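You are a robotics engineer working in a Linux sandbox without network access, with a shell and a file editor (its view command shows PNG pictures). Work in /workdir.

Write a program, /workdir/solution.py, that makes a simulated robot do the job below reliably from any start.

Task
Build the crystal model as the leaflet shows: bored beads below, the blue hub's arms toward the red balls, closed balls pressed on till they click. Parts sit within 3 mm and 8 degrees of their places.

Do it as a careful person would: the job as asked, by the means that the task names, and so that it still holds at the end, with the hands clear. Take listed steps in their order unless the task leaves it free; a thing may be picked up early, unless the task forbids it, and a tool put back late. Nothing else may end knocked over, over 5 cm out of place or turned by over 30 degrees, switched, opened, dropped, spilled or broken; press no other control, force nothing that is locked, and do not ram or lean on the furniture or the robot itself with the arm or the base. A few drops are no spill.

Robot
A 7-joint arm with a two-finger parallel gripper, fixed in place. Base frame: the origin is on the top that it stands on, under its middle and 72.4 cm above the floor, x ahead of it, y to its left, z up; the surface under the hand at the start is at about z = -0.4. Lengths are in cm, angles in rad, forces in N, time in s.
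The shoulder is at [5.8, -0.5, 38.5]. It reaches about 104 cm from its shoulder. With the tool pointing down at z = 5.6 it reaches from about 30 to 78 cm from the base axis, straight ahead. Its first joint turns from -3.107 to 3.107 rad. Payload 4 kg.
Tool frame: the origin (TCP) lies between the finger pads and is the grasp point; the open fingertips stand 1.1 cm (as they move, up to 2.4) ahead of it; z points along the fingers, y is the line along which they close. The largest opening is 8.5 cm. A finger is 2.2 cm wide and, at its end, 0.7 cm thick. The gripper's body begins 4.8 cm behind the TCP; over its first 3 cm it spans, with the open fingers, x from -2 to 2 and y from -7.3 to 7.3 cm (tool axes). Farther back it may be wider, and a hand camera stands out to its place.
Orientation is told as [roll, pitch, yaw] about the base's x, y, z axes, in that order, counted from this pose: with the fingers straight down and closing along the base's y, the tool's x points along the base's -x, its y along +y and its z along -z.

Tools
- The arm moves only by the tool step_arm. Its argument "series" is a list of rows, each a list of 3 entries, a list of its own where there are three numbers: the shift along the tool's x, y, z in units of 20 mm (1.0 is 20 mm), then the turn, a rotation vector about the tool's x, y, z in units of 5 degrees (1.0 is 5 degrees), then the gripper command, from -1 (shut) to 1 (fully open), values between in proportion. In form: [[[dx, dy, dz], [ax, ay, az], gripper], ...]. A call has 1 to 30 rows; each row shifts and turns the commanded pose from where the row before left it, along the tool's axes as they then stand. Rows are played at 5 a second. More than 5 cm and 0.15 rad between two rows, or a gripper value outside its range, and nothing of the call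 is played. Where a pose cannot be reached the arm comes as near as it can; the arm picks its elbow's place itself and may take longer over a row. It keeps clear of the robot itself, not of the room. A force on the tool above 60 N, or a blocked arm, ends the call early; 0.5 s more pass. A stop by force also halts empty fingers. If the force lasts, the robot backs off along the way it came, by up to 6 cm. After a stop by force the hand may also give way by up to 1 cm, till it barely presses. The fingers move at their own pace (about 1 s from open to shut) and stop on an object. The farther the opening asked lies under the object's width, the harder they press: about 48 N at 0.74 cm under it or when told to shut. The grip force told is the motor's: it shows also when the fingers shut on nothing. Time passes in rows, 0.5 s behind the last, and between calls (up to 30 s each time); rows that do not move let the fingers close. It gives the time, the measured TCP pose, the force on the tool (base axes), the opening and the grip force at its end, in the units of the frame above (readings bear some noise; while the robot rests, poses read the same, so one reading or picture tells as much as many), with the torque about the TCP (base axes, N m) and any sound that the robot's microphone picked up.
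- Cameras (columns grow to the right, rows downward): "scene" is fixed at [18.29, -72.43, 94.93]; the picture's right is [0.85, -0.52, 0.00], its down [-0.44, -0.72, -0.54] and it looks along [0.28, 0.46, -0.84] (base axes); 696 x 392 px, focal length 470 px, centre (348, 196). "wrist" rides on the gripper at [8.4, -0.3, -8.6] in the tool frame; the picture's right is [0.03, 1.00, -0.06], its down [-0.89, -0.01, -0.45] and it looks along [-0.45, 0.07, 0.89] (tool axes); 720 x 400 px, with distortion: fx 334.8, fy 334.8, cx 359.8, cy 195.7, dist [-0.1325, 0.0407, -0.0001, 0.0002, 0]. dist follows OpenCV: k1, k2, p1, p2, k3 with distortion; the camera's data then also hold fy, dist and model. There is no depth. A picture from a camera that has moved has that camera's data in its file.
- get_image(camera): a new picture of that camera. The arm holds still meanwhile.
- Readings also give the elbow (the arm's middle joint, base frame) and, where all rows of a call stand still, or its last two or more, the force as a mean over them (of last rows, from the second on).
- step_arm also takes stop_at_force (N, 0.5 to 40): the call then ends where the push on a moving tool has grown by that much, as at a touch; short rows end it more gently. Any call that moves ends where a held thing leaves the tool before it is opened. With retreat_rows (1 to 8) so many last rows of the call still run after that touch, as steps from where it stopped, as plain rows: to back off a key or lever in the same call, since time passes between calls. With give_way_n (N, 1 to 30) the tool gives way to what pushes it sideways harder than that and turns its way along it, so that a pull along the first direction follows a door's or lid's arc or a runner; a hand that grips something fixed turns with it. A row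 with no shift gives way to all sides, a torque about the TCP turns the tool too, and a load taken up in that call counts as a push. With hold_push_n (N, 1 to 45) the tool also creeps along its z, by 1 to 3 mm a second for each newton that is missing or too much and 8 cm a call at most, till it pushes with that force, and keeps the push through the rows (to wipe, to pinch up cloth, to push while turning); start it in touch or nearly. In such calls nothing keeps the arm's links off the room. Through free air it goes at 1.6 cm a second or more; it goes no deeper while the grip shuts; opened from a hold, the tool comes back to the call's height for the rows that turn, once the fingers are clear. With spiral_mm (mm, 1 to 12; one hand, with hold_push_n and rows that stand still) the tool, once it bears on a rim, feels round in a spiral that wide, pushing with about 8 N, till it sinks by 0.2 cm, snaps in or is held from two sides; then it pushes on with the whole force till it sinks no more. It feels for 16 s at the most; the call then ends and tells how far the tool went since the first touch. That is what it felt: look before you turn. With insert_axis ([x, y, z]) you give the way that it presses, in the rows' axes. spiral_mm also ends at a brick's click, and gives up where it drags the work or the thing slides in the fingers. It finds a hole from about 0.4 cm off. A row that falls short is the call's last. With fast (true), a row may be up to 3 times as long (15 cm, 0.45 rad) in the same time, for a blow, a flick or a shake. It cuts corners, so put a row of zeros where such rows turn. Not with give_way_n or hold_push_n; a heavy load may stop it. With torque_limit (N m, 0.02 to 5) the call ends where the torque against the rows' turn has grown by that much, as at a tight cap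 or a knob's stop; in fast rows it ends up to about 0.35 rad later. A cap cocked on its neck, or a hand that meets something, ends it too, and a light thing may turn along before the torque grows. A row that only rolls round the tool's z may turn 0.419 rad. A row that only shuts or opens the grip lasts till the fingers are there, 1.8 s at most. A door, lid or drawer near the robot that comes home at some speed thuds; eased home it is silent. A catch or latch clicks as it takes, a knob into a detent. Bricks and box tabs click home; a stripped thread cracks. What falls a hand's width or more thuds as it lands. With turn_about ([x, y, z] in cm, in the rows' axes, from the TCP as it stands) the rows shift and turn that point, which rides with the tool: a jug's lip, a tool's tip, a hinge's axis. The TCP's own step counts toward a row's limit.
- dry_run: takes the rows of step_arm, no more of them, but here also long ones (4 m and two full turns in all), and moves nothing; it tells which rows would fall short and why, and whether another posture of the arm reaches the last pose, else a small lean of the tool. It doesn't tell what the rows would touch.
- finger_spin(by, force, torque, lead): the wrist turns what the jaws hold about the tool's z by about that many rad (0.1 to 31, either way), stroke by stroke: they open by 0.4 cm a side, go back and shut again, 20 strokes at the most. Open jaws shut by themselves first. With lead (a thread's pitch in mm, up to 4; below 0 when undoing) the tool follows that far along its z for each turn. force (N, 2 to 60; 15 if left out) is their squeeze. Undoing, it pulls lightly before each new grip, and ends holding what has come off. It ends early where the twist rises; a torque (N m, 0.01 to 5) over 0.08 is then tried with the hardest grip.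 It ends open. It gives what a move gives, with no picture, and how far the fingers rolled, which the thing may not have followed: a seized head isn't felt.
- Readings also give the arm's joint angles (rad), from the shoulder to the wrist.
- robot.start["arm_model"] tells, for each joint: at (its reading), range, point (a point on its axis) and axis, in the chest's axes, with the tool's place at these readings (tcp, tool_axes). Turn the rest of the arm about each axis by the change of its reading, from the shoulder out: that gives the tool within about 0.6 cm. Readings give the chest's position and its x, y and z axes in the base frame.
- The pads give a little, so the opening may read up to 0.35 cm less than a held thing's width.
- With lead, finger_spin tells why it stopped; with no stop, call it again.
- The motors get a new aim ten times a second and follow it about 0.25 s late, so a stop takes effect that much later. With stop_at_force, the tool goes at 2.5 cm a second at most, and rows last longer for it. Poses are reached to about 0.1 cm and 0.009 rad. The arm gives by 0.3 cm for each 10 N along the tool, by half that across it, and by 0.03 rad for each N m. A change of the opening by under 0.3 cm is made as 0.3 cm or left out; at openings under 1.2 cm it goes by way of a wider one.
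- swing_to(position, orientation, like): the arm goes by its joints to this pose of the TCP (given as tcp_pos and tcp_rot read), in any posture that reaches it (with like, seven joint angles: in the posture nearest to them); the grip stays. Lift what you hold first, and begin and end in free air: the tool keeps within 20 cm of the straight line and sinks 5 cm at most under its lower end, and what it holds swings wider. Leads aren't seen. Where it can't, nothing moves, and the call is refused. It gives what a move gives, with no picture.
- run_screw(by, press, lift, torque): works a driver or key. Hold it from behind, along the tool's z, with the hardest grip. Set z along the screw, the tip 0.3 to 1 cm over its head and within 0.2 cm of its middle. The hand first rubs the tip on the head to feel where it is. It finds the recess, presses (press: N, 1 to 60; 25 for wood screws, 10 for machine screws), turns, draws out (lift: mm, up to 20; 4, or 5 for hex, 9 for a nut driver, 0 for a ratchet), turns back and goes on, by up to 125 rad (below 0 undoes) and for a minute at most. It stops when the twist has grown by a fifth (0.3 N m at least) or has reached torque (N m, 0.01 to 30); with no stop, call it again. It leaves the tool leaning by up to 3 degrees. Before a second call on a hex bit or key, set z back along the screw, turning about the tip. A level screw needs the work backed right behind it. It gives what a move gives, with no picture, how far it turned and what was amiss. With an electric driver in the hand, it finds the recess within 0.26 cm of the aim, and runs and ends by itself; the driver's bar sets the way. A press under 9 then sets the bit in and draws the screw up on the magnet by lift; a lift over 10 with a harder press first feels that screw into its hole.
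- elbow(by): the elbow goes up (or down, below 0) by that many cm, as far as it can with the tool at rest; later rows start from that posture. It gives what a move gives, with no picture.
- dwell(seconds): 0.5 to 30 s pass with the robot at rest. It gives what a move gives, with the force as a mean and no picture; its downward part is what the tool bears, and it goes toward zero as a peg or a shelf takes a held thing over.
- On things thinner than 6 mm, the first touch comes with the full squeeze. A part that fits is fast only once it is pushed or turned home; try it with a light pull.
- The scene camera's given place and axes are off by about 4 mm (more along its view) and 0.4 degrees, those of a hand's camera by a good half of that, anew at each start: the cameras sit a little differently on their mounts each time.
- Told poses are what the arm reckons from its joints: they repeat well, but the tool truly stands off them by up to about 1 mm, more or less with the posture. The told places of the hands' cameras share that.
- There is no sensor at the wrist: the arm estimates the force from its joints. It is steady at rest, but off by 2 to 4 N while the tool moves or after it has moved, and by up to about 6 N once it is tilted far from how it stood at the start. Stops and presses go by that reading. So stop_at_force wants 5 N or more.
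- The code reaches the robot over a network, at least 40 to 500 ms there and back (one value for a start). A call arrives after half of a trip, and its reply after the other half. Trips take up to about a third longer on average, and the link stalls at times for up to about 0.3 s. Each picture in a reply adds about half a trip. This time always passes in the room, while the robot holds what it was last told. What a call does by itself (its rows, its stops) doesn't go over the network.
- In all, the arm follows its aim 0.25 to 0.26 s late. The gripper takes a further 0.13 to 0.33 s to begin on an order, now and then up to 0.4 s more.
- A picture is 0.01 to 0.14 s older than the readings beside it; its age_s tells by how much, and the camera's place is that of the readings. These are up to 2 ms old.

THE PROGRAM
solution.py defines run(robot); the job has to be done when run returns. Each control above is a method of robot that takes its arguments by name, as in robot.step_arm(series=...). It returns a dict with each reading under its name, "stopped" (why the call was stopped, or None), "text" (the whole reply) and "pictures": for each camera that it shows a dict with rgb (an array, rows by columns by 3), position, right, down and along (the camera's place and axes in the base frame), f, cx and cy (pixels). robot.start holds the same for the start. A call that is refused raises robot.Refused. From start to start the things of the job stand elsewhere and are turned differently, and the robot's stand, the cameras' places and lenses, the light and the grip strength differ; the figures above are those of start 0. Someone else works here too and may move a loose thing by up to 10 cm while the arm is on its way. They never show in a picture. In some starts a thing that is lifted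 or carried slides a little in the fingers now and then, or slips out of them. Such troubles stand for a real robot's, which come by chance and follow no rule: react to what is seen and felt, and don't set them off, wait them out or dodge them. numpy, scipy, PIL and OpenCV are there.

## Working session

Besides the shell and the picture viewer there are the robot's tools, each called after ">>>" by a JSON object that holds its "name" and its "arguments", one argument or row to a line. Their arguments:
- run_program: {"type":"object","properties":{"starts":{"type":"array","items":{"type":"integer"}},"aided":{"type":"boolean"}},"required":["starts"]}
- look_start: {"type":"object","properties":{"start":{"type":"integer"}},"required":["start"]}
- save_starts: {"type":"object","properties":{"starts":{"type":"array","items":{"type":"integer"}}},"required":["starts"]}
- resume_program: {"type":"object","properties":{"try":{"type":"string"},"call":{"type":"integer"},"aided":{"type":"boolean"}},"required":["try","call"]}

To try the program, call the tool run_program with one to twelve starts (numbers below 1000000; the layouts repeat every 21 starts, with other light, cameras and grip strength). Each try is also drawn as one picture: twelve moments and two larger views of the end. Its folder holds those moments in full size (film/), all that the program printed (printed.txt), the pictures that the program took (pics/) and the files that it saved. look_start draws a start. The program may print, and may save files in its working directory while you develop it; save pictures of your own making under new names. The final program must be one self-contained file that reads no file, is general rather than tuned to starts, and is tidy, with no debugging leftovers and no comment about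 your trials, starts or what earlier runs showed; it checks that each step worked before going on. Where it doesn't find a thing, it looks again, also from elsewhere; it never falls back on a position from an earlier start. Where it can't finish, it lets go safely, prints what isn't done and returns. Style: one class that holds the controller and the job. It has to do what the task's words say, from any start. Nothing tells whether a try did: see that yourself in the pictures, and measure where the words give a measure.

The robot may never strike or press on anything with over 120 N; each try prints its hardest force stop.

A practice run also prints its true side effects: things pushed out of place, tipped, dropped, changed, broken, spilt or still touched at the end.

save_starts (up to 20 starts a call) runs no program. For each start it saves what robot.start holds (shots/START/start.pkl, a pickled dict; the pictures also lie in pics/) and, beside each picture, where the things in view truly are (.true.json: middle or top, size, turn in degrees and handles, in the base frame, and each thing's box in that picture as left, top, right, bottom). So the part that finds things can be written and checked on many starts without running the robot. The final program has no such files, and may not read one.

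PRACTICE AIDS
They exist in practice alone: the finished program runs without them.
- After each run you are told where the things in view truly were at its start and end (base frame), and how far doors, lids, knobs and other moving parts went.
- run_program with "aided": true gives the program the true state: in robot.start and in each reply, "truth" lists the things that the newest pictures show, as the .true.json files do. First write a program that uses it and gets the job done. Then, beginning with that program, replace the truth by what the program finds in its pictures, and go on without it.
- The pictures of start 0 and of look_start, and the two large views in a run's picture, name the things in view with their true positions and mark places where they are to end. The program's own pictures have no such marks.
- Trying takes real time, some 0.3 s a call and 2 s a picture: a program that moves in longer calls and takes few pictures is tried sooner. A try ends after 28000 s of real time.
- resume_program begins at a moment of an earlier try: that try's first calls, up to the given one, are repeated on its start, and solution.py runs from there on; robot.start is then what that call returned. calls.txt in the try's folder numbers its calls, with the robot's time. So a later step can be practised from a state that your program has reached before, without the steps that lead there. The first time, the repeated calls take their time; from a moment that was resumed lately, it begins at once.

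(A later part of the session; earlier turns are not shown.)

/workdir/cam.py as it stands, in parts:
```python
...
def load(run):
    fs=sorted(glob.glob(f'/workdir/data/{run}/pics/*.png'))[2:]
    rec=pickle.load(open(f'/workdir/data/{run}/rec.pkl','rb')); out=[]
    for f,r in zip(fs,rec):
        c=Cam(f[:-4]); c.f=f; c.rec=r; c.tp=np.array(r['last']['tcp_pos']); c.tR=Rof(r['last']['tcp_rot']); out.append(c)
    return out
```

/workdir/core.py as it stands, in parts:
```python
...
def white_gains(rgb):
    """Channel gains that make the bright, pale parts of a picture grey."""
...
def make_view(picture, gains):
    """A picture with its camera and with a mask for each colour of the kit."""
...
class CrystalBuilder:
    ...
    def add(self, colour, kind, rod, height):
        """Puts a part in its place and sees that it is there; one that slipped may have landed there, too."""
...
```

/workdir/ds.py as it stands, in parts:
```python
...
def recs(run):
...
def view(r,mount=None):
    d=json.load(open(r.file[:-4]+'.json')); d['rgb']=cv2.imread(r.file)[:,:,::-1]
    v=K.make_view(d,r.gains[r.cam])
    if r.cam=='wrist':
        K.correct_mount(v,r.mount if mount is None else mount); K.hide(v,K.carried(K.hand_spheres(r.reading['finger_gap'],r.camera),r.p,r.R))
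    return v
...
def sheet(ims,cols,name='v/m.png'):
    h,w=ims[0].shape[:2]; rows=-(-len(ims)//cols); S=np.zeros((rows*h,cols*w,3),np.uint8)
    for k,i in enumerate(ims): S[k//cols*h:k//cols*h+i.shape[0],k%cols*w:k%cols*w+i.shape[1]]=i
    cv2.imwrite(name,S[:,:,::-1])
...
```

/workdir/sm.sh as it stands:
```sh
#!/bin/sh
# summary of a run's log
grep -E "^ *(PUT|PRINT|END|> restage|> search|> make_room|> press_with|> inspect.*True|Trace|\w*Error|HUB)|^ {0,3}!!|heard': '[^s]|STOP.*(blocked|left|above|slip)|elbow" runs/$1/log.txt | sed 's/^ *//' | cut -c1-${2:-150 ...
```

>>> {"name": "run_program", "arguments": {
  "starts": [13,9,4],
  "aided": true
}}

```text
start 13: the program ran to its end; ended at 762 s after 608 calls; force stops 0; side effects: none; picture: runs/018_start13/film.png
truly, at the start (base frame, cm): crystal model base middle [52.8, -17.0, 7.0], turned -52.0 degrees; green bead middle [41.1, -0.5, 1.3], turned -90.0 degrees; green bead middle [15.4, -30.9, 1.3], turned 25.0 degrees; green bead middle [48.0, -4.4, 1.3], turned 114.0 degrees; green bead middle [67.9, -3.0, 2.5], turned 105.0 degrees; red bead middle [35.8, -3.6, 1.1], turned 90.0 degrees; blue hub middle [82.1, -2.2, 4.6], turned 62.0 degrees; green ball middle [30.6, -29.1, 1.4], turned -78.0 degrees; green ball middle [36.5, -24.2, 1.4], turned 133.0 degrees; green ball middle [77.9, 6.2, 2.6], turned 114.0 degrees; green ball middle [81.9, -16.7, 1.4], turned -116.0 degrees; red ball middle [10.0, -26.4, 1.2], turned 180.0 degrees; red ball middle [57.0, 2.6, 1.2], turned 33.0 degrees; red ball middle [73.6, -16.7, 1.2], turned 131.0 degrees; red ball middle [67.7, -17.5, 1.2], turned 178.0 degrees; red ball middle [66.6, 4.1, 2.4], turned 75.0 degrees
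truly, at the end (base frame, cm): crystal model base middle [52.8, -17.0, 7.0], turned -52.0 degrees; green bead middle [45.8, -16.1, 4.2], turned -110.0 degrees; green bead middle [59.8, -17.9, 4.2], turned 91.0 degrees; green bead middle [53.7, -10.0, 4.2], turned 80.0 degrees; green bead middle [51.8, -24.1, 4.2], turned 77.0 degrees; red bead middle [52.8, -17.0, 4.2], turned 101.0 degrees; blue hub middle [52.8, -17.0, 9.1], turned 38.0 degrees; green ball middle [45.8, -16.1, 14.2], turned -49.0 degrees; green ball middle [53.7, -10.0, 14.2], turned 159.0 degrees; green ball middle [59.8, -17.9, 14.2], turned 90.0 degrees; green ball middle [51.9, -24.0, 14.2], turned -133.0 degrees; red ball middle [55.8, -21.0, 9.2], turned -129.0 degrees; red ball middle [56.7, -14.0, 9.2], turned 40.0 degrees; red ball middle [49.7, -13.1, 9.2], turned 119.0 degrees; red ball middle [52.8, -17.0, 14.2], turned 115.0 degrees; red ball middle [48.8, -20.1, 9.2], turned 114.0 degrees
The model is built.

start 9: the program ran to its end; ended at 717 s after 545 calls; force stops 0; side effects: none; picture: runs/018_start9/film.png
truly, at the start (base frame, cm): crystal model base middle [49.2, -27.1, 6.4], turned -24.0 degrees; green bead middle [20.4, -33.6, 0.8], turned -136.0 degrees; green bead middle [27.3, -13.0, 0.8], turned 173.0 degrees; green bead middle [64.5, -24.6, 0.8], turned -14.0 degrees; green bead middle [87.2, -33.8, 0.8], turned -27.0 degrees; red bead middle [65.8, -34.3, 1.7], turned 64.0 degrees; blue hub middle [72.7, -51.4, 2.8], turned 11.0 degrees; green ball middle [5.1, -24.0, 0.8], turned 66.0 degrees; green ball middle [64.5, -40.2, 2.0], turned 164.0 degrees; green ball middle [53.5, -46.6, 0.8], turned 99.0 degrees; green ball middle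 [27.7, -21.4, 2.0], turned -15.0 degrees; red ball middle [31.8, -25.4, 1.8], turned 55.0 degrees; red ball middle [6.5, -32.0, 0.6], turned -29.0 degrees; red ball middle [58.7, -48.4, 0.6], turned 176.0 degrees; red ball middle [85.4, -47.4, 0.6], turned 176.0 degrees; red ball middle [48.1, -43.3, 0.6], turned 102.0 degrees
truly, at the end (base frame, cm): crystal model base middle [48.9, -27.1, 6.4], turned -24.0 degrees; green bead middle [51.4, -33.6, 3.6], turned -81.0 degrees; green bead middle [42.3, -29.6, 3.6], turned -166.0 degrees; green bead middle [46.3, -20.5, 3.6], turned -9.0 degrees; green bead middle [55.5, -24.6, 3.6], turned -46.0 degrees; red bead middle [48.9, -27.1, 3.6], turned 63.0 degrees; blue hub middle [48.9, -27.1, 8.5], turned 66.0 degrees; green ball middle [55.5, -24.5, 13.7], turned 141.0 degrees; green ball middle [42.3, -29.6, 13.7], turned 158.0 degrees; green ball middle [46.4, -20.5, 13.7], turned 118.0 degrees; green ball middle [51.5, -33.7, 13.7], turned -7.0 degrees; red ball middle [44.4, -25.0, 8.7], turned 141.0 degrees; red ball middle [53.5, -29.1, 8.7], turned 10.0 degrees; red ball middle [46.9, -31.6, 8.7], turned -103.0 degrees; red ball middle [48.9, -27.1, 13.7], turned -89.0 degrees; red ball middle [51.0, -22.5, 8.7], turned -172.0 degrees
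The model is built.

start 4: the program ran to its end; ended at 717 s after 602 calls; force stops 0; side effects: none; picture: runs/018_start4/film.png
truly, at the start (base frame, cm): crystal model base middle [59.3, -18.1, 6.4], turned 26.0 degrees; green bead middle [35.6, -29.5, 0.8], turned 23.0 degrees; green bead middle [34.3, -5.6, 0.8], turned 31.0 degrees; green bead middle [26.1, -28.8, 0.8], turned -120.0 degrees; green bead middle [58.3, -0.5, 0.8], turned 22.0 degrees; red bead middle [44.6, -27.6, 0.6], turned 26.0 degrees; blue hub middle [76.5, -14.7, 4.0], turned -158.0 degrees; green ball middle [18.9, -30.8, 0.8], turned 34.0 degrees; green ball middle [15.7, -25.3, 0.8], turned 105.0 degrees; green ball middle [94.1, -16.3, 0.8], turned -143.0 degrees; green ball middle [67.8, 0.1, 0.8], turned 58.0 degrees; red ball middle [40.1, -4.4, 0.6], turned 167.0 degrees; red ball middle [38.1, -22.1, 1.8], turned -25.0 degrees; red ball middle [74.2, -8.1, 1.8], turned -1.0 degrees; red ball middle [98.4, -7.0, 0.6], turned -62.0 degrees; red ball middle [47.8, -1.3, 0.6], turned 149.0 degrees
truly, at the end (base frame, cm): crystal model base middle [59.3, -18.1, 6.4], turned 26.0 degrees; green bead middle [52.6, -15.9, 3.6], turned 46.0 degrees; green bead middle [66.0, -20.4, 3.6], turned -138.0 degrees; green bead middle [57.0, -24.8, 3.6], turned -112.0 degrees; green bead middle [61.6, -11.4, 3.6], turned -4.0 degrees; red bead middle [59.3, -18.1, 3.6], turned 38.0 degrees; blue hub middle [59.3, -18.1, 8.5], turned -154.0 degrees; green ball middle [52.6, -15.8, 13.7], turned 84.0 degrees; green ball middle [57.0, -24.8, 13.7], turned 149.0 degrees; green ball middle [66.0, -20.4, 13.7], turned -26.0 degrees; green ball middle [61.6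, -11.4, 13.7], turned 46.0 degrees; red ball middle [61.5, -22.6, 8.7], turned 133.0 degrees; red ball middle [54.8, -20.3, 8.7], turned 1.0 degrees; red ball middle [63.8, -15.9, 8.7], turned 51.0 degrees; red ball middle [59.3, -18.1, 13.7], turned 148.0 degrees; red ball middle [57.1, -13.6, 8.7], turned 101.0 degrees
The model is built.
```

```bash
cd /workdir && for d in runs/018*; do echo -n "$(basename $d | sed 's/_start/:/') picks $(grep -c '< pick True' $d/log.txt) slips $(grep -c 'held thing left' $d/log.txt); "; done; echo; grep -h "held thing left" runs/018*/log.txt | sed 's/^ *//' | cut -c1-110
```

```text
018:13 picks 17 slips 0; 018:4 picks 18 slips 0; 018:9 picks 18 slips 0; 
```

```bash
cd /workdir
rm -rf runs/010* runs/015* runs/016*
```

```text
(no output)
```

>>> {"name": "run_program", "arguments": {
  "starts": [116,120,121,122,123,124,125],
  "aided": true
}}

```text
start 116: the program ran to its end; ended at 2455 s after 1603 calls; force stops 0; side effects: none; picture: runs/019_start116/film.png
truly, at the start (base frame, cm): crystal model base middle [44.6, -22.6, 7.1], turned 13.0 degrees; green bead middle [20.0, -40.0, 1.5], turned -58.0 degrees; green bead middle [2.9, -33.6, 1.5], turned -91.0 degrees; green bead middle [35.0, -27.5, 1.5], turned 81.0 degrees; green bead middle [86.6, -26.2, 1.5], turned -111.0 degrees; red bead middle [19.9, -14.5, 1.3], turned -164.0 degrees; blue hub middle [64.8, -36.7, 3.5], turned 134.0 degrees; green ball middle [18.6, -31.0, 2.8], turned 151.0 degrees; green ball middle [12.9, -37.9, 1.6], turned -63.0 degrees; green ball middle [66.2, -10.9, 1.6], turned -11.0 degrees; green ball middle [79.4, -9.8, 1.6], turned -76.0 degrees; red ball middle [37.0, -11.9, 1.3], turned 87.0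 degrees; red ball middle [34.3, -34.2, 1.3], turned 11.0 degrees; red ball middle [75.5, -32.6, 1.3], turned 12.0 degrees; red ball middle [18.9, -24.9, 2.5], turned 40.0 degrees; red ball middle [65.3, -18.3, 2.5], turned 37.0 degrees
truly, at the end (base frame, cm): crystal model base middle [44.6, -22.6, 7.1], turned 13.0 degrees; green bead middle [48.3, -16.5, 4.3], turned 8.0 degrees; green bead middle [38.6, -18.8, 4.3], turned -22.0 degrees; green bead middle [50.6, -26.3, 4.3], turned 173.0 degrees; green bead middle [40.9, -28.6, 4.3], turned -52.0 degrees; red bead middle [44.7, -22.5, 4.3], turned -133.0 degrees; blue hub middle [44.6, -22.6, 9.3], turned 104.0 degrees; green ball middle [48.3, -16.5, 14.4], turned -159.0 degrees; green ball middle [38.6, -18.8, 14.4], turned -13.0 degrees; green ball middle [50.6, -26.3, 14.4], turned -37.0 degrees; green ball middle [40.9, -28.6, 14.4], turned -118.0 degrees; red ball middle [39.7, -23.7, 9.4], turned 175.0 degrees; red ball middle [49.5, -21.4, 9.4], turned 17.0 degrees; red ball middle [45.8, -27.4, 9.4], turned 65.0 degrees; red ball middle [44.6, -22.6, 14.4], turned -141.0 degrees; red ball middle [43.4, -17.7, 9.4], turned 9.0 degrees
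The model is built.

start 120: the program ran to its end; ended at 678 s after 503 calls; force stops 0; side effects: none; picture: runs/019_start120/film.png
truly, at the start (base frame, cm): crystal model base middle [55.1, -21.5, 6.8], turned -73.0 degrees; green bead middle [35.9, -15.8, 2.4], turned 24.0 degrees; green bead middle [42.3, -21.2, 1.2], turned 178.0 degrees; green bead middle [34.2, -9.4, 1.2], turned -43.0 degrees; green bead middle [89.6, -21.7, 1.2], turned 119.0 degrees; red bead middle [24.5, -9.6, 0.9], turned 14.0 degrees; blue hub middle [95.8, -11.1, 3.2], turned 6.0 degrees; green ball middle [16.6, -34.0, 1.2], turned -79.0 degrees; green ball middle [42.5, -26.6, 1.2], turned 1.0 degrees; green ball middle [66.3, -3.1, 1.2], turned -122.0 degrees; green ball middle [72.2, -13.5, 2.4], turned 65.0 degrees; red ball middle [25.5, -32.7, 1.0], turned -133.0 degrees; red ball middle [59.5, -5.5, 1.0], turned 50.0 degrees; red ball middle [54.1, -7.7, 1.0], turned -122.0 degrees; red ball middle [75.2, -2.6, 1.0], turned 8.0 degrees; red ball middle [21.0, -20.7, 2.2], turned -149.0 degrees
truly, at the end (base frame, cm): crystal model base middle [55.1, -21.5, 6.8], turned -73.0 degrees; green bead middle [48.9, -18.2, 4.0], turned 33.0 degrees; green bead middle [58.5, -15.3, 4.0], turned -149.0 degrees; green bead middle [51.7, -27.7, 4.0], turned -62.0 degrees; green bead middle [61.3, -24.8, 4.0], turned 34.0 degrees; red bead middle [55.1, -21.5, 4.0], turned 17.0 degrees; blue hub middle [55.1, -21.5, 8.9], turned -73.0 degrees; green ball middle [61.3, -24.9, 14.1], turned -31.0 degrees; green ball middle [58.5, -15.3, 14.1], turned 21.0 degrees; green ball middle [51.8, -27.8, 14.1], turned -151.0 degrees; green ball middle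 [48.9, -18.2, 14.1], turned 54.0 degrees; red ball middle [56.5, -26.3, 9.1], turned 1.0 degrees; red ball middle [53.7, -16.7, 9.1], turned 14.0 degrees; red ball middle [59.9, -20.1, 9.1], turned -124.0 degrees; red ball middle [50.3, -23.0, 9.1], turned -54.0 degrees; red ball middle [55.1, -21.5, 14.1], turned -116.0 degrees
The model is built.

start 121: the program ran to its end; ended at 644 s after 561 calls; force stops 0; side effects: none; picture: runs/019_start121/film.png
truly, at the start (base frame, cm): crystal model base middle [36.0, -23.6, 6.4], turned -6.0 degrees; green bead middle [2.4, -35.0, 0.7], turned -78.0 degrees; green bead middle [17.9, -13.3, 0.7], turned 19.0 degrees; green bead middle [17.3, -30.8, 1.9], turned 101.0 degrees; green bead middle [46.9, -39.9, 0.7], turned -47.0 degrees; red bead middle [15.0, -23.2, 1.7], turned 18.0 degrees; blue hub middle [59.1, -29.4, 4.0], turned 34.0 degrees; green ball middle [-5.4, -21.9, 0.8], turned 86.0 degrees; green ball middle [40.5, -37.3, 0.8], turned 36.0 degrees; green ball middle [49.8, -26.3, 2.0], turned 63.0 degrees; green ball middle [76.2, -33.2, 0.8], turned -114.0 degrees; red ball middle [32.1, -36.0, 0.6], turned 24.0 degrees; red ball middle [71.0, -20.3, 1.8], turned 123.0 degrees; red ball middle [78.5, -27.2, 0.6], turned -10.0 degrees; red ball middle [63.9, -19.6, 1.8], turned 2.0 degrees; peg board middle [62.0, -25.6, 0.9], turned -8.0 degrees
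truly, at the end (base frame, cm): crystal model base middle [36.0, -23.6, 6.4], turned -6.0 degrees; green bead middle [41.4, -19.1, 3.6], turned 15.0 degrees; green bead middle [40.4, -29.1, 3.6], turned 35.0 degrees; green bead middle [30.5, -28.0, 3.6], turned 142.0 degrees; green bead middle [31.5, -18.1, 3.6], turned -39.0 degrees; red bead middle [36.0, -23.6, 3.6], turned 66.0 degrees; blue hub middle [36.0, -23.6, 8.5], turned -7.0 degrees; green ball middle [41.5, -19.1, 13.6], turned 178.0 degrees; green ball middle [30.5, -28.1, 13.6], turned 32.0 degrees; green ball middle [31.5, -18.1, 13.6], turned 60.0 degrees; green ball middle [40.4, -29.1, 13.6], turned -136.0 degrees; red ball middle [36.5, -18.6, 8.6], turned 8.0 degrees; red ball middle [41.0, -24.1, 8.6], turned 156.0 degrees; red ball middle [36.0, -23.6, 13.6], turned -107.0 degrees; red ball middle [31.0, -23.1, 8.6], turned -9.0 degrees; red ball middle [35.5, -28.6, 8.6], turned 105.0 degrees
The model is built.

start 122: the program ran to its end; ended at 1130 s after 848 calls; force stops 0; side effects: none; picture: runs/019_start122/film.png
truly, at the start (base frame, cm): crystal model base middle [27.9, 34.9, 6.7], turned 91.0 degrees; green bead middle [41.0, 27.2, 1.1], turned 81.0 degrees; green bead middle [40.8, 6.9, 1.1], turned 134.0 degrees; green bead middle [38.3, -3.4, 1.1], turned 60.0 degrees; green bead middle [27.9, 5.7, 2.3], turned 10.0 degrees; red bead middle [15.7, 17.7, 0.8], turned 95.0 degrees; blue hub middle [45.0, 54.3, 3.1], turned 80.0 degrees; green ball middle [28.4, 48.9, 2.3], turned -113.0 degrees; green ball middle [39.5, 17.4, 1.1], turned 147.0 degrees; green ball middle [33.5, 78.3, 1.1], turned 29.0 degrees; green ball middle [44.4, 45.1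, 1.1], turned 144.0 degrees; red ball middle [20.1, 51.3, 2.1], turned 57.0 degrees; red ball middle [39.3, 11.2, 0.9], turned -171.0 degrees; red ball middle [41.1, 34.4, 0.9], turned -122.0 degrees; red ball middle [20.8, 18.7, 2.1], turned -76.0 degrees; red ball middle [38.9, 65.5, 0.9], turned -67.0 degrees
truly, at the end (base frame, cm): crystal model base middle [27.9, 34.9, 6.7], turned 91.0 degrees; green bead middle [32.8, 40.0, 3.9], turned 98.0 degrees; green bead middle [22.9, 29.8, 3.9], turned 175.0 degrees; green bead middle [32.9, 30.0, 3.9], turned 136.0 degrees; green bead middle [22.8, 39.8, 3.9], turned 67.0 degrees; red bead middle [27.8, 34.9, 3.9], turned 87.0 degrees; blue hub middle [27.9, 34.9, 8.8], turned 91.0 degrees; green ball middle [32.8, 40.0, 13.9], turned -121.0 degrees; green ball middle [22.9, 29.9, 13.9], turned 177.0 degrees; green ball middle [32.9, 30.0, 13.9], turned 3.0 degrees; green ball middle [22.8, 39.8, 13.9], turned 163.0 degrees; red ball middle [22.9, 34.8, 9.0], turned -45.0 degrees; red ball middle [27.9, 34.9, 14.0], turned -164.0 degrees; red ball middle [32.9, 35.0, 9.0], turned -129.0 degrees; red ball middle [27.8, 39.9, 9.0], turned -128.0 degrees; red ball middle [27.9, 29.9, 9.0], turned -162.0 degrees
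The model is built.

start 123: the program ran to its end; ended at 1260 s after 872 calls; force stops 0; side effects: none; picture: runs/019_start123/film.png
truly, at the start (base frame, cm): crystal model base middle [38.5, -5.0, 7.0], turned -47.0 degrees; green bead middle [43.0, 17.5, 2.5], turned -179.0 degrees; green bead middle [20.5, -28.2, 1.3], turned 90.0 degrees; green bead middle [9.3, -34.2, 2.5], turned 63.0 degrees; green bead middle [28.6, 13.4, 1.3], turned 171.0 degrees; red bead middle [24.5, 3.0, 1.1], turned 38.0 degrees; blue hub middle [42.4, 30.4, 4.6], turned 69.0 degrees; green ball middle [55.0, 27.7, 2.6], turned -155.0 degrees; green ball middle [6.1, -14.9, 1.4], turned 117.0 degrees; green ball middle [63.9, 23.4, 1.4], turned 135.0 degrees; green ball middle [12.9, -28.5, 2.6], turned -83.0 degrees; red ball middle [17.5, -5.1, 1.2], turned 31.0 degrees; red ball middle [34.2, -18.6, 1.2], turned -164.0 degrees; red ball middle [60.4, 34.2, 1.2], turned 128.0 degrees; red ball middle [15.4, -18.7, 2.4], turned 143.0 degrees; red ball middle [57.0, 12.4, 1.2], turned -61.0 degrees
truly, at the end (base frame, cm): crystal model base middle [38.5, -5.0, 7.0], turned -47.0 degrees; green bead middle [31.4, -4.7, 4.2], turned 91.0 degrees; green bead middle [45.5, -5.2, 4.2], turned 139.0 degrees; green bead middle [38.2, -12.0, 4.2], turned 98.0 degrees; green bead middle [38.7, 2.1, 4.2], turned 169.0 degrees; red bead middle [38.6, -5.0, 4.2], turned -11.0 degrees; blue hub middle [38.5, -5.0, 9.1], turned 42.0 degrees; green ball middle [31.4, -4.7, 14.2], turned 122.0 degrees; green ball middle [45.6, -5.2, 14.2], turned 173.0 degrees; green ball middle [38.2, -12.0, 14.2], turned 81.0 degrees; green ball middle [38.8, 2.1, 14.2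], turned -4.0 degrees; red ball middle [41.9, -8.6, 9.2], turned 36.0 degrees; red ball middle [42.2, -1.5, 9.2], turned -99.0 degrees; red ball middle [34.8, -8.4, 9.2], turned 113.0 degrees; red ball middle [38.5, -5.0, 14.2], turned -32.0 degrees; red ball middle [35.1, -1.3, 9.2], turned -91.0 degrees
The model is built.

start 124: the program ran to its end; ended at 636 s after 548 calls; force stops 0; side effects: none; picture: runs/019_start124/film.png
truly, at the start (base frame, cm): crystal model base middle [48.5, -7.8, 6.5], turned 22.0 degrees; green bead middle [39.2, -14.6, 0.9], turned -151.0 degrees; green bead middle [29.9, -3.5, 0.9], turned -67.0 degrees; green bead middle [70.0, -18.0, 0.9], turned -147.0 degrees; blue hub middle [76.0, -4.2, 4.1], turned 146.0 degrees; green ball middle [8.5, -25.0, 0.9], turned 45.0 degrees; green ball middle [54.0, -21.4, 0.9], turned -124.0 degrees; green ball middle [64.1, 5.5, 0.9], turned 17.0 degrees; green ball middle [38.4, 1.6, 0.9], turned -147.0 degrees; red ball middle [34.8, -22.2, 1.9], turned -125.0 degrees; red ball middle [23.3, -17.9, 1.9], turned -117.0 degrees; red ball middle [64.6, -8.7, 1.9], turned -124.0 degrees; red ball middle [77.9, -12.2, 1.9], turned 179.0 degrees; red ball middle [85.5, -10.6, 1.9], turned 11.0 degrees; peg board middle [24.8, -17.9, 0.3], turned 4.0 degrees; peg board middle [75.5, -5.6, 1.0], turned -1.0 degrees
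truly, at the end (base frame, cm): crystal model base middle [48.2, -7.8, 6.5], turned 21.0 degrees; green bead middle [51.0, -1.4, 3.7], turned -123.0 degrees; green bead middle [54.7, -10.6, 3.7], turned 163.0 degrees; green bead middle [41.7, -4.9, 3.7], turned -59.0 degrees; green bead middle [45.4, -14.3, 3.7], turned -129.0 degrees; red bead middle [48.2, -7.7, 3.7], turned 116.0 degrees; blue hub middle [48.2, -7.8, 8.6], turned 111.0 degrees; green ball middle [54.7, -10.6, 13.7], turned 120.0 degrees; green ball middle [41.7, -4.9, 13.7], turned -116.0 degrees; green ball middle [45.3, -14.3, 13.7], turned -10.0 degrees; green ball middle [51.0, -1.3, 13.7], turned -152.0 degrees; red ball middle [46.4, -3.1, 8.8], turned -113.0 degrees; red ball middle [43.5, -9.6, 8.8], turned -51.0 degrees; red ball middle [52.9, -6.0, 8.8], turned -107.0 degrees; red ball middle [50.0, -12.4, 8.8], turned 111.0 degrees; red ball middle [48.2, -7.8, 13.8], turned 6.0 degrees
The model is built.

start 125: the program ran to its end; ended at 609 s after 430 calls; force stops 0; side effects: none; picture: runs/019_start125/film.png
truly, at the start (base frame, cm): crystal model base middle [41.1, -23.3, 6.3], turned 98.0 degrees; green bead middle [45.7, -9.5, 0.6], turned 111.0 degrees; green bead middle [1.7, -26.9, 0.6], turned 37.0 degrees; green bead middle [16.5, -22.2, 1.8], turned -82.0 degrees; green bead middle [83.9, -9.5, 0.6], turned -45.0 degrees; red bead middle [21.2, -32.0, 0.4], turned 123.0 degrees; blue hub middle [83.5, -19.1, 2.6], turned -156.0 degrees; green ball middle [23.3, -15.7, 1.9], turned 123.0 degrees; green ball middle [15.7, -32.6, 0.7], turned 8.0 degrees; green ball middle [55.0, -6.3, 0.7], turned 49.0 degrees; green ball middle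 [52.5, -20.1, 0.7], turned -83.0 degrees; red ball middle [22.5, -35.6, 0.5], turned 5.0 degrees; red ball middle [8.3, -36.0, 0.5], turned -133.0 degrees; red ball middle [67.1, -27.8, 0.5], turned 55.0 degrees; red ball middle [61.3, -26.0, 0.5], turned 102.0 degrees; red ball middle [55.7, -26.6, 0.5], turned -25.0 degrees
truly, at the end (base frame, cm): crystal model base middle [41.0, -23.2, 6.3], turned 98.0 degrees; green bead middle [45.2, -17.5, 3.4], turned 83.0 degrees; green bead middle [36.8, -28.9, 3.4], turned 104.0 degrees; green bead middle [35.3, -19.0, 3.4], turned -46.0 degrees; green bead middle [46.6, -27.5, 3.4], turned -54.0 degrees; red bead middle [40.9, -23.3, 3.4], turned -167.0 degrees; blue hub middle [40.9, -23.2, 8.4], turned -172.0 degrees; green ball middle [35.3, -19.0, 13.5], turned 134.0 degrees; green ball middle [46.6, -27.5, 13.5], turned 43.0 degrees; green ball middle [36.7, -28.9, 13.5], turned 12.0 degrees; green ball middle [45.2, -17.6, 13.5], turned -87.0 degrees; red ball middle [36.0, -24.0, 8.5], turned -73.0 degrees; red ball middle [41.0, -23.2, 13.5], turned -80.0 degrees; red ball middle [41.7, -28.2, 8.5], turned 162.0 degrees; red ball middle [40.2, -18.3, 8.5], turned 74.0 degrees; red ball middle [45.9, -22.5, 8.5], turned -47.0 degrees
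The model is built.
```

```bash
cd /workdir && for s in 116 122 123; do echo == $s; sh sm.sh 019_start$s 110 | grep -vE "elbow|HUB|fingertips" | sed 's/  */ /g; s/err \[[^]]*\]//' | uniq | head -64; done
```

```text
== 116
> restage <green [ 86.67 -26.21 1.37] n4 hole 0 d0 f1>
PUT <green [ 30.04 -37.68 1.41] n1 hole 1 d0 f1> TRUE green bead  yaw -60.0 tilt 0
> inspect <green [ 35. -27.54 1.49] n10 hole None d0 f0> True
> restage <green [ 35. -27.54 1.5 ] n10 hole 105 d0 f1>
PUT <green [ 27.51 -37.24 1.11] n1 hole 74 d0 f1> TRUE green bead  yaw 1.0 tilt 72
> restage <green [ 27.6 -37.44 1.5 ] n2 hole 74 d0 f2>
PUT <green [ 47.57 -37.46 1.3 ] n1 hole 1 d0 f2> TRUE green bead  yaw 156.0 tilt 0
> inspect <red [ 36.97 -11.88 1.29] n3 hole None d0 f0> True
#388 t621 12 [37.75, -26.75, 18.83] [-0.001, -0.002, -2.166] F [-1.3, 1.2, -0.8] g 0.0 28.6 q [-0.8 0.6 -0.1 
!! a part slipped out of the fingers
> restage <red [ 75.48 -32.61 1.24] n7 hole None d0 f1>
PUT <red [ 32.53 -37.52 1.22] n1 hole None d0 f1> TRUE red ball  yaw 62.0 tilt 0
> inspect <red [ 33.3 -24.56 1.36] n2 hole None d0 f0> True
> restage <red [ 33.31 -24.54 1.35] n5 hole 54 d0 f1>
PUT <red [ 28.06 -37.18 1.28] n1 hole 53 d0 f1> TRUE red ball  yaw 97.0 tilt 124
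> restage <red [ 28.06 -37.19 1.41] n2 hole 53 d0 f2>
PUT <red [ 27.3 -36.9 1.34] n1 hole 52 d0 f2> TRUE red ball  yaw 178.0 tilt 124
> restage <red [ 27.3 -36.92 1.38] n2 hole 52 d0 f3>
PUT <red [ 27.32 -36.88 1.33] n1 hole 53 d0 f3> TRUE red ball  yaw 177.0 tilt 124
> restage <red [ 27.36 -36.96 1.39] n2 hole 54 d0 f4>
PUT <red [ 27.49 -37.18 1.28] n1 hole 70 d0 f4> TRUE red ball  yaw -177.0 tilt 107
> restage <red [ 27.52 -37.31 1.4 ] n2 hole 70 d0 f5>
PUT <red [ 26.37 -36.01 1.28] n1 hole 33 d0 f5> TRUE red ball  yaw -175.0 tilt 146
> restage <red [ 26.44 -36.14 1.4 ] n2 hole 35 d0 f6>
PUT <red [ 26.83 -36.57 1.28] n1 hole 34 d0 f6> TRUE red ball  yaw -174.0 tilt 146
> restage <red [ 26.93 -36.69 1.41] n2 hole 35 d0 f7>
PUT <red [ 26.78 -36.6 1.31] n1 hole 35 d0 f7> TRUE red ball  yaw -174.0 tilt 146
> restage <red [ 26.87 -36.72 1.44] n2 hole 35 d0 f8>
PUT <red [ 26.72 -36.62 1.3 ] n1 hole 34 d0 f8> TRUE red ball  yaw -174.0 tilt 146
> restage <red [ 26.78 -36.7 1.38] n2 hole 34 d0 f9>
PUT <red [ 26.76 -36.65 1.32] n1 hole 34 d0 f9> TRUE red ball  yaw -173.0 tilt 146
> restage <red [ 26.83 -36.72 1.38] n2 hole 34 d0 f10>
PUT <red [ 26.73 -36.62 1.31] n1 hole 34 d0 f10> TRUE red ball  yaw -173.0 tilt 146
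> restage <red [ 26.78 -36.68 1.37] n2 hole 34 d0 f11>
PUT <red [ 27.15 -37.16 1.3 ] n1 hole 54 d0 f11> TRUE red ball  yaw -165.0 tilt 124
> restage <red [ 27.22 -37.26 1.39] n2 hole 55 d0 f12>
PUT <red [ 27.34 -37.26 1.26] n1 hole 70 d0 f12> TRUE red ball  yaw -155.0 tilt 108
> restage <red [ 27.43 -37.37 1.38] n2 hole 71 d0 f13>
PUT <red [ 26.72 -36.57 1.33] n1 hole 54 d0 f13> TRUE red ball  yaw -162.0 tilt 124
> restage <red [ 26.75 -36.63 1.39] n2 hole 55 d0 f14>
PUT <red [ 27.27 -37.23 1.26] n1 hole 70 d0 f14> TRUE red ball  yaw -152.0 tilt 107
> restage <red [ 27.4 -37.39 1.43] n2 hole 70 d0 f15>
PUT <red [ 26.58 -36.58 1.21] n1 hole 54 d0 f15> TRUE red ball  yaw -158.0 tilt 124
> restage <red [ 26.72 -36.73 1.39] n2 hole 55 d0 f16>
PUT <red [ 26.61 -36.52 1.25] n1 hole 35 d0 f16> TRUE red ball  yaw -167.0 tilt 146
> restage <red [ 26.7 -36.63 1.37] n2 hole 35 d0 f17>
PUT <red [ 26.92 -36.36 1.24] n1 hole 32 d0 f17> TRUE red ball  yaw 173.0 tilt 146
> restage <red [ 27.01 -36.54 1.37] n2 hole 33 d0 f18>
PUT <red [ 26.94 -36.43 1.31] n1 hole 33 d0 f18> TRUE red ball  yaw 174.0 tilt 146
> restage <red [ 27.01 -36.59 1.43] n2 hole 34 d0 f19>
PUT <red [ 27.02 -36.39 1.32] n1 hole 35 d0 f19> TRUE red ball  yaw 173.0 tilt 146
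> restage <red [ 27.09 -36.53 1.46] n2 hole 35 d0 f20>
PUT <red [ 26.86 -36.59 1.29] n1 hole 34 d0 f20> TRUE red ball  yaw 174.0 tilt 146
!! no red ball could be stood upright
> restage <red [ 26.93 -36.76 1.43] n2 hole 35 d0 f21>
PUT <red [ 27.31 -36.96 1.24] n1 hole 53 d0 f21> TRUE red ball  yaw -179.0 tilt 124
> restage <red [ 27.39 -37.12 1.41] n2 hole 53 d0 f22>
PUT <red [ 27.35 -37.2 1.29] n1 hole 70 d0 f22> TRUE red ball  yaw -169.0 tilt 108
> restage <red [ 27.43 -37.36 1.41] n2 hole 70 d0 f23>
PUT <red [ 27.14 -36.69 1.28] n1 hole 70 d0 f23> TRUE red ball  yaw -166.0 tilt 107
> restage <red [ 27.21 -36.84 1.4 ] n2 hole 70 d0 f24>
PUT <blue [ 18.5 -47.63 0.06] n1 hole None d0 f0> TRUE blue hub  yaw 104.0 tilt 0
> restage <red [ 26.85 -36.35 1.42] n2 hole 34 d0 f1>
> make_room <red [ 26.85 -36.35 1.42] n2 hole 34 d0 f1>
== 122
!! a red ball does not go on its rod
PUT <red [39.8 7.37 0.55] n1 hole None d1 f1> TRUE red ball  yaw -171.0 tilt 71
> inspect <red [39.97 7.44 0.86] n2 hole None d1 f1> True
> restage <red [39.9 7.42 0.79] n7 hole None d1 f2>
PUT <red [40.17 7.65 0.76] n1 hole None d1 f2> TRUE red ball  yaw 175.0 tilt 75
> inspect <red [40.23 7.67 0.8 ] n2 hole None d1 f2> True
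> restage <red [40.18 7.68 0.78] n7 hole None d1 f3>
PUT <red [39.77 7.46 0.47] n1 hole None d1 f3> TRUE red ball  yaw 175.0 tilt 75
> inspect <red [39.97 7.52 0.83] n2 hole None d1 f3> True
> restage <red [39.92 7.51 0.77] n7 hole None d1 f4>
PUT <red [39.78 7.4 0.48] n1 hole None d1 f4> TRUE red ball  yaw 175.0 tilt 75
> inspect <red [40. 7.47 0.88] n2 hole None d1 f4> True
> restage <red [39.93 7.44 0.78] n7 hole None d1 f5>
PUT <red [39.79 7.45 0.5 ] n1 hole None d1 f5> TRUE red ball  yaw 175.0 tilt 75
> inspect <red [39.97 7.51 0.82] n2 hole None d1 f5> True
> restage <red [39.9 7.48 0.77] n7 hole None d1 f6>
PUT <red [39.76 7.41 0.51] n1 hole None d1 f6> TRUE red ball  yaw 176.0 tilt 75
> inspect <red [39.98 7.48 0.89] n2 hole None d1 f6> True
> restage <red [39.89 7.44 0.77] n7 hole 106 d0 f7>
PUT <red [39.99 52.32 0.7 ] n1 hole None d0 f7> TRUE red ball  yaw -165.0 tilt 0
> inspect <red [40.01 52.31 0.6 ] n2 hole None d0 f7> True
> inspect <green [28.4 48.97 2.15] n6 hole None d0 f0> True
> restage <green [33.65 78.4 1.02] n10 hole None d0 f1>
PUT <green [42.56 25.04 0.81] n1 hole None d0 f1> TRUE green ball  yaw -10.0 tilt 0
PRINT The model is built.
END built 15 cpu 33
== 123
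!! the hand does not fit over the rod
PUT <green [50.13 17.58 2.33] n1 hole 2 d0 f1> TRUE green bead  yaw -180.0 tilt 0
!! the hand does not fit over the rod
PUT <green [52.47 7.55 0.97] n1 hole 1 d0 f1> TRUE green bead  yaw 150.0 tilt 0
!! the hand does not fit over the rod
PUT <green [39.56 18.15 2.24] n1 hole 1 d0 f1> TRUE green bead  yaw 160.0 tilt 0
!! the hand does not fit over the rod
PUT <green [52.42 7.44 0.97] n1 hole 1 d0 f2> TRUE green bead  yaw 151.0 tilt 0
> restage <red [17.54 -5.04 1.06] n8 hole None d0 f1>
PUT <red [42.48 27.59 2.24] n1 hole None d0 f1> TRUE red ball  yaw 92.0 tilt 0
> restage <red [ 15.4 -18.69 2.24] n10 hole None d0 f1>
PUT <red [52.7 19.13 1.22] n1 hole None d0 f0> TRUE red ball  yaw 63.0 tilt 125
> restage <red [52.68 19.14 1.15] n2 hole 49 d0 f1>
!! the fingers met something
> restage <red [52.67 19.17 1.14] n5 hole 50 d0 f2>
!! the fingers met something
> restage <red [52.69 19.19 1.16] n6 hole 50 d0 f3>
PUT <red [55.62 9.6 1.13] n1 hole 55 d0 f3> TRUE red ball  yaw 77.0 tilt 124
> restage <red [55.64 9.64 1.16] n3 hole 55 d0 f4>
PUT <red [55.65 10.17 0.9 ] n1 hole 56 d0 f4> TRUE red ball  yaw 116.0 tilt 124
> restage <red [55.65 10.16 1.09] n2 hole 56 d0 f5>
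PUT <red [45.8 19.59 2.37] n1 hole 54 d0 f5> TRUE red ball  yaw 122.0 tilt 124
> restage <red [45.81 19.59 2.31] n2 hole 54 d0 f6>
!! the fingers met something
> restage <red [45.81 19.59 2.32] n3 hole 54 d0 f7>
PUT <red [54.17 9.41 1.12] n1 hole 32 d0 f7> TRUE red ball  yaw -26.0 tilt 146
> restage <red [54.21 9.42 1.16] n2 hole 32 d0 f8>
PUT <red [54.47 9.88 1.11] n1 hole 53 d0 f8> TRUE red ball  yaw -55.0 tilt 124
> restage <red [54.59 9.92 1.16] n2 hole 54 d0 f9>
PUT <red [42.17 27.28 2.3 ] n1 hole 52 d0 f9> TRUE red ball  yaw -37.0 tilt 124
> restage <red [42.25 27.34 2.36] n2 hole 52 d0 f10>
PUT <red [54.67 10.03 1.08] n1 hole 69 d0 f10> TRUE red ball  yaw -67.0 tilt 107
> restage <red [54.76 10.04 1.21] n2 hole 69 d0 f11>
PUT <red [45.42 19.81 2.24] n1 hole 108 d0 f11> TRUE red ball  yaw -68.0 tilt 71
> restage <red [45.55 19.88 2.35] n2 hole 108 d0 f12>
PUT <red [43.89 18.13 2.31] n1 hole 107 d0 f12> TRUE red ball  yaw -84.0 tilt 71
> restage <red [44.1 18.16 2.35] n2 hole 107 d0 f13>
PUT <red [42.44 22.47 2.29] n1 hole None d0 f13> TRUE red ball  yaw 9.0 tilt 0
> inspect <red [42.54 22.73 2.34] n2 hole None d0 f13> True
> restage <green [ 6.18 -14.89 1.24] n10 hole None d0 f1>
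PUT <green [52.57 12.37 1.33] n1 hole None d0 f1> TRUE green ball  yaw -164.0 tilt 0
PRINT The model is built.
END built 15 cpu 37
```

```bash
cd /workdir && sh sm.sh 019_start116 110 | grep -vE "elbow|HUB|fingertips" | sed 's/  */ /g; s/err \[[^]]*\]//' | uniq | tail -n +65 | head -24; for s in 116 120 121 122 123 124 125; do grep -o "boards.*" runs/019_start$s/log.txt; python - <<E
import pickle
f=open('runs/019_start$s/rec.pkl','rb'); seen=set()
try:
    while 1:
        r=pickle.load(f)
        for t in r['truth'] or []:
            if 'board' in t['name']: seen.add((round(t['centre'][0]),round(t['centre'][1]),round(t['yaw']/57.3%3.14,1)))
except EOFError: print('   true',seen)
E
done; cat ds.py
```

```text
!! a part does not show well enough
> restage <red [ 26.85 -36.31 1.37] n4 hole 34 d0 f2>
PUT <red [ 27.34 -37.29 1.17] n1 hole 70 d0 f2> TRUE red ball  yaw -164.0 tilt 108
> restage <red [ 27.46 -37.49 1.37] n2 hole 70 d0 f3>
PUT <red [ 26.66 -36.13 1.37] n1 hole 32 d0 f3> TRUE red ball  yaw 179.0 tilt 146
> restage <red [ 26.61 -36.11 1.37] n2 hole 33 d0 f4>
PUT <red [ 27.31 -37.19 1.22] n1 hole 70 d0 f4> TRUE red ball  yaw -161.0 tilt 108
> restage <red [ 27.44 -37.39 1.42] n2 hole 70 d0 f5>
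PUT <red [ 26.81 -36.39 1.25] n1 hole 54 d0 f5> TRUE red ball  yaw -168.0 tilt 124
> restage <red [ 26.89 -36.53 1.38] n2 hole 55 d0 f6>
PUT <red [ 27.13 -36.93 1.26] n1 hole 54 d0 f6> TRUE red ball  yaw -168.0 tilt 124
> restage <red [ 27.17 -37.03 1.36] n2 hole 55 d0 f7>
PUT <red [ 27.32 -37.22 1.25] n1 hole 69 d0 f7> TRUE red ball  yaw -159.0 tilt 108
> restage <red [ 27.39 -37.35 1.37] n2 hole 70 d0 f8>
PUT <red [ 27.52 -38.05 1.2 ] n1 hole None d0 f8> TRUE red ball  yaw -136.0 tilt 71
> inspect <red [ 27.58 -38.17 1.37] n2 hole None d0 f8> True
> restage <red [ 27.57 -38.17 1.34] n7 hole None d0 f9>
#1189 t1822 3 [26.21, -35.83, 8.41] [-0.004, 0.417, 2.094] F [0.8, -2.2, 1.0] g 0.0 17.9 q STOP stopped in ro
!! a part slipped out of the fingers
> search red
> inspect <red [ 23.96 -35.17 1.33] n2 hole None d0 f0> True
> restage <red [ 23.95 -35.16 1.35] n3 hole 63 d0 f1>
PUT <red [ 27.84 -37.33 1.25] n1 hole None d0 f1> TRUE red ball  yaw -147.0 tilt 71
> inspect <red [ 27.92 -37.45 1.36] n2 hole None d0 f1> True
boards [array([ 70.79, -22.84,  -0.14,   2.99]), array([ 19.3 , -26.56,  -0.14,   0.08])] spots 292
   true set()
boards [array([ 76.73, -11.4 ,  -0.44,   0.26]), array([ 25.69, -21.52,  -0.44,   0.16])] spots 224
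   true set()
boards [array([ 11.6 , -24.24,  -0.87,  -0.03]), array([ 61.82, -25.35,  -0.87,   3.01])] spots 250
   true {(12, -24, 3.1), (62, -26, 3.0)}
boards [array([26.47,  8.82, -0.56,  1.5 ]), array([26.92, 58.46, -0.56,  1.53])] spots 241
   true set()
boards [array([ 12.27, -22.3 ,  -0.36,   0.82]), array([ 68.52, -47.6 ,  -0.36,   2.48])] spots 268
   true set()
boards [array([ 24.59, -17.7 ,  -0.75,   0.07]), array([75.75, -5.47, -0.75, -0.02])] spots 232
   true {(76, -6, 3.1), (25, -18, 0.1)}
boards [array([ 16.7 , -22.91,  -0.83,   0.16]), array([ 68.97, -15.98,  -0.83,   0.14])] spots 224
   true set()
import core as K, numpy as np, pickle, glob, json, cv2
from numpy.linalg import norm
from scipy.spatial.transform import Rotation as Rot
np.set_printoptions(precision=2,suppress=True,linewidth=200)
def recs(run):
    f=open(run+'/rec.pkl','rb'); out=[]
    while True:
        try: out.append(K.Record(**pickle.load(f)))
        except EOFError: break
    fs=sorted(glob.glob(run+'/pics/*.png'),key=lambda p:int(p.split('/')[-1].split('_')[0]))[2:]
    for r,p in zip(out,fs):
        r.file=p; r.run=run; r.p=np.array(r.reading['tcp_pos']); r.R=Rot.from_euler('xyz',r.reading['tcp_rot']).as_matrix()@K.TOOL_DOWN
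    return out[:len(fs)]
def view(r,mount=None):
    d=json.load(open(r.file[:-4]+'.json')); d['rgb']=cv2.imread(r.file)[:,:,::-1]
    v=K.make_view(d,r.gains[r.cam])
    if r.cam=='wrist':
        K.correct_mount(v,r.mount if mount is None else mount); K.hide(v,K.carried(K.hand_spheres(r.reading['finger_gap'],r.camera),r.p,r.R))
    return v
def true(r,p,word=''):
    return min((t for t in r.truth if word in t['name']),key=lambda t:norm(p-t['centre']))
def sheet(ims,cols,name='v/m.png'):
    h,w=ims[0].shape[:2]; rows=-(-len(ims)//cols); S=np.zeros((rows*h,cols*w,3),np.uint8)
    for k,i in enumerate(ims): S[k//cols*h:k//cols*h+i.shape[0],k%cols*w:k%cols*w+i.shape[1]]=i
    cv2.imwrite(name,S[:,:,::-1])
def outline(v,c,R,n=40):
    d=c-v.position; L=norm(d); return K.project(v,c+K.circle(d/L,n)*R*L/np.sqrt(L*L-R*R))
```

```bash
cd /workdir && cat > t7.py <<'E'
from ds import *
import sys
def survey(run):
    rs=[r for r in recs(run) if 'survey' in r.stack and r.cam=='wrist']; last=recs(run)[-1]
    return [view(r,last.mount) for r in rs], last
if __name__=='__main__':
    vs,last=survey(sys.argv[1])
    sheet([cv2.resize(np.clip(v.rgb,0,255).astype(np.uint8),None,fx=.45,fy=.45) for v in vs[:8]]+[np.zeros((180,324,3),np.uint8)]*(8-len(vs[:8]))+[cv2.resize(np.dstack([v.masks['wood']*255]*3).astype(np.uint8),None,fx=.45,fy=.45) for v in vs[:8]],4)
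E
python t7.py runs/019_start123
```

```text
(no output)
```

View /workdir/v/m.png

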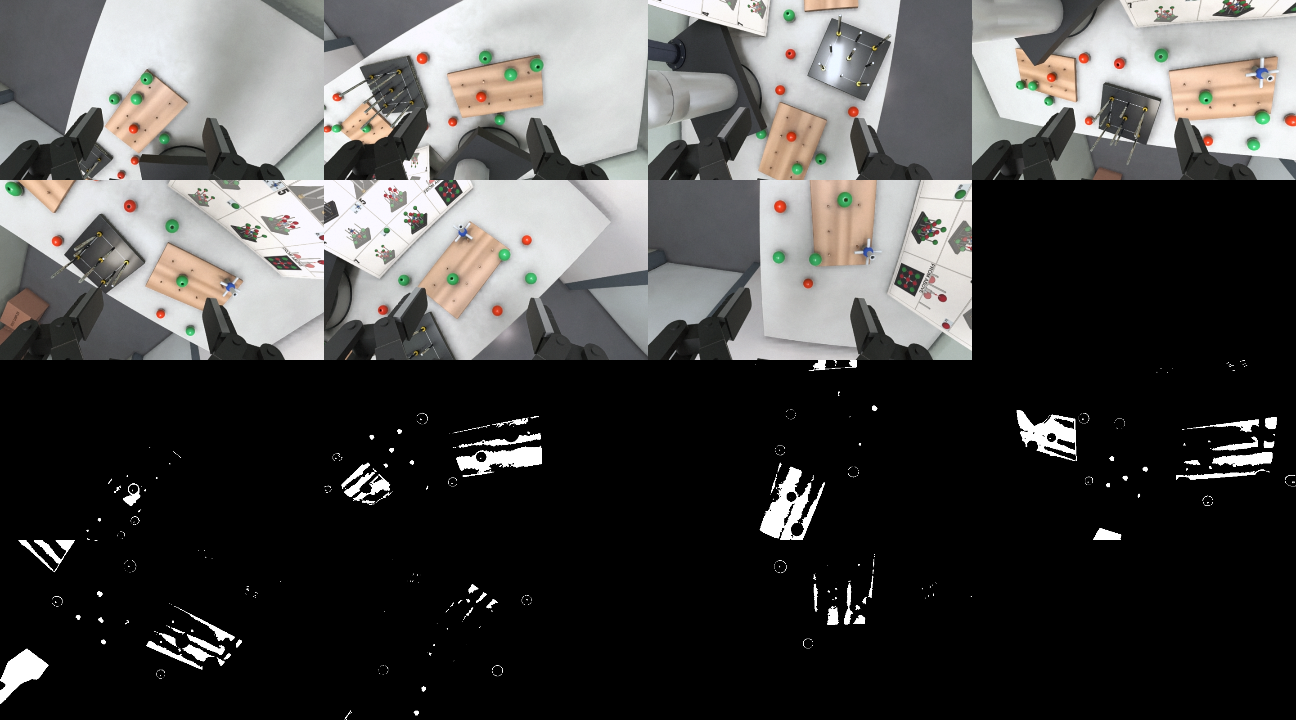

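```bash
cd /workdir && cat > t8.py <<'E'
from ds import *
out=[]
for s in range(40):
    try: st=pickle.load(open(f'shots/{s}/start.pkl','rb'))
    except Exception: continue
    p=st['pictures']['wrist']; v=K.make_view(p,K.white_gains(np.asarray(p['rgb'])))
    L=np.log(cv2.GaussianBlur(v.rgb,(0,0),.8)+6); w=L[...,0]-L[...,2]
    bright=v.grey>0.85*np.percentile(v.grey,85)
    t=np.median(w[bright])
    lay=np.clip((w-t-0.08)/0.12,0,1)*(v.grey>0.6*np.percentile(v.grey,85))
    if s%2==0: out+= [cv2.resize(np.clip(v.rgb,0,255).astype(np.uint8),None,fx=.22,fy=.22),cv2.resize(np.dstack([lay*255]*3).astype(np.uint8),None,fx=.22,fy=.22)]
sheet(out,8)
E
python t8.py
```

```text
(no output)
```

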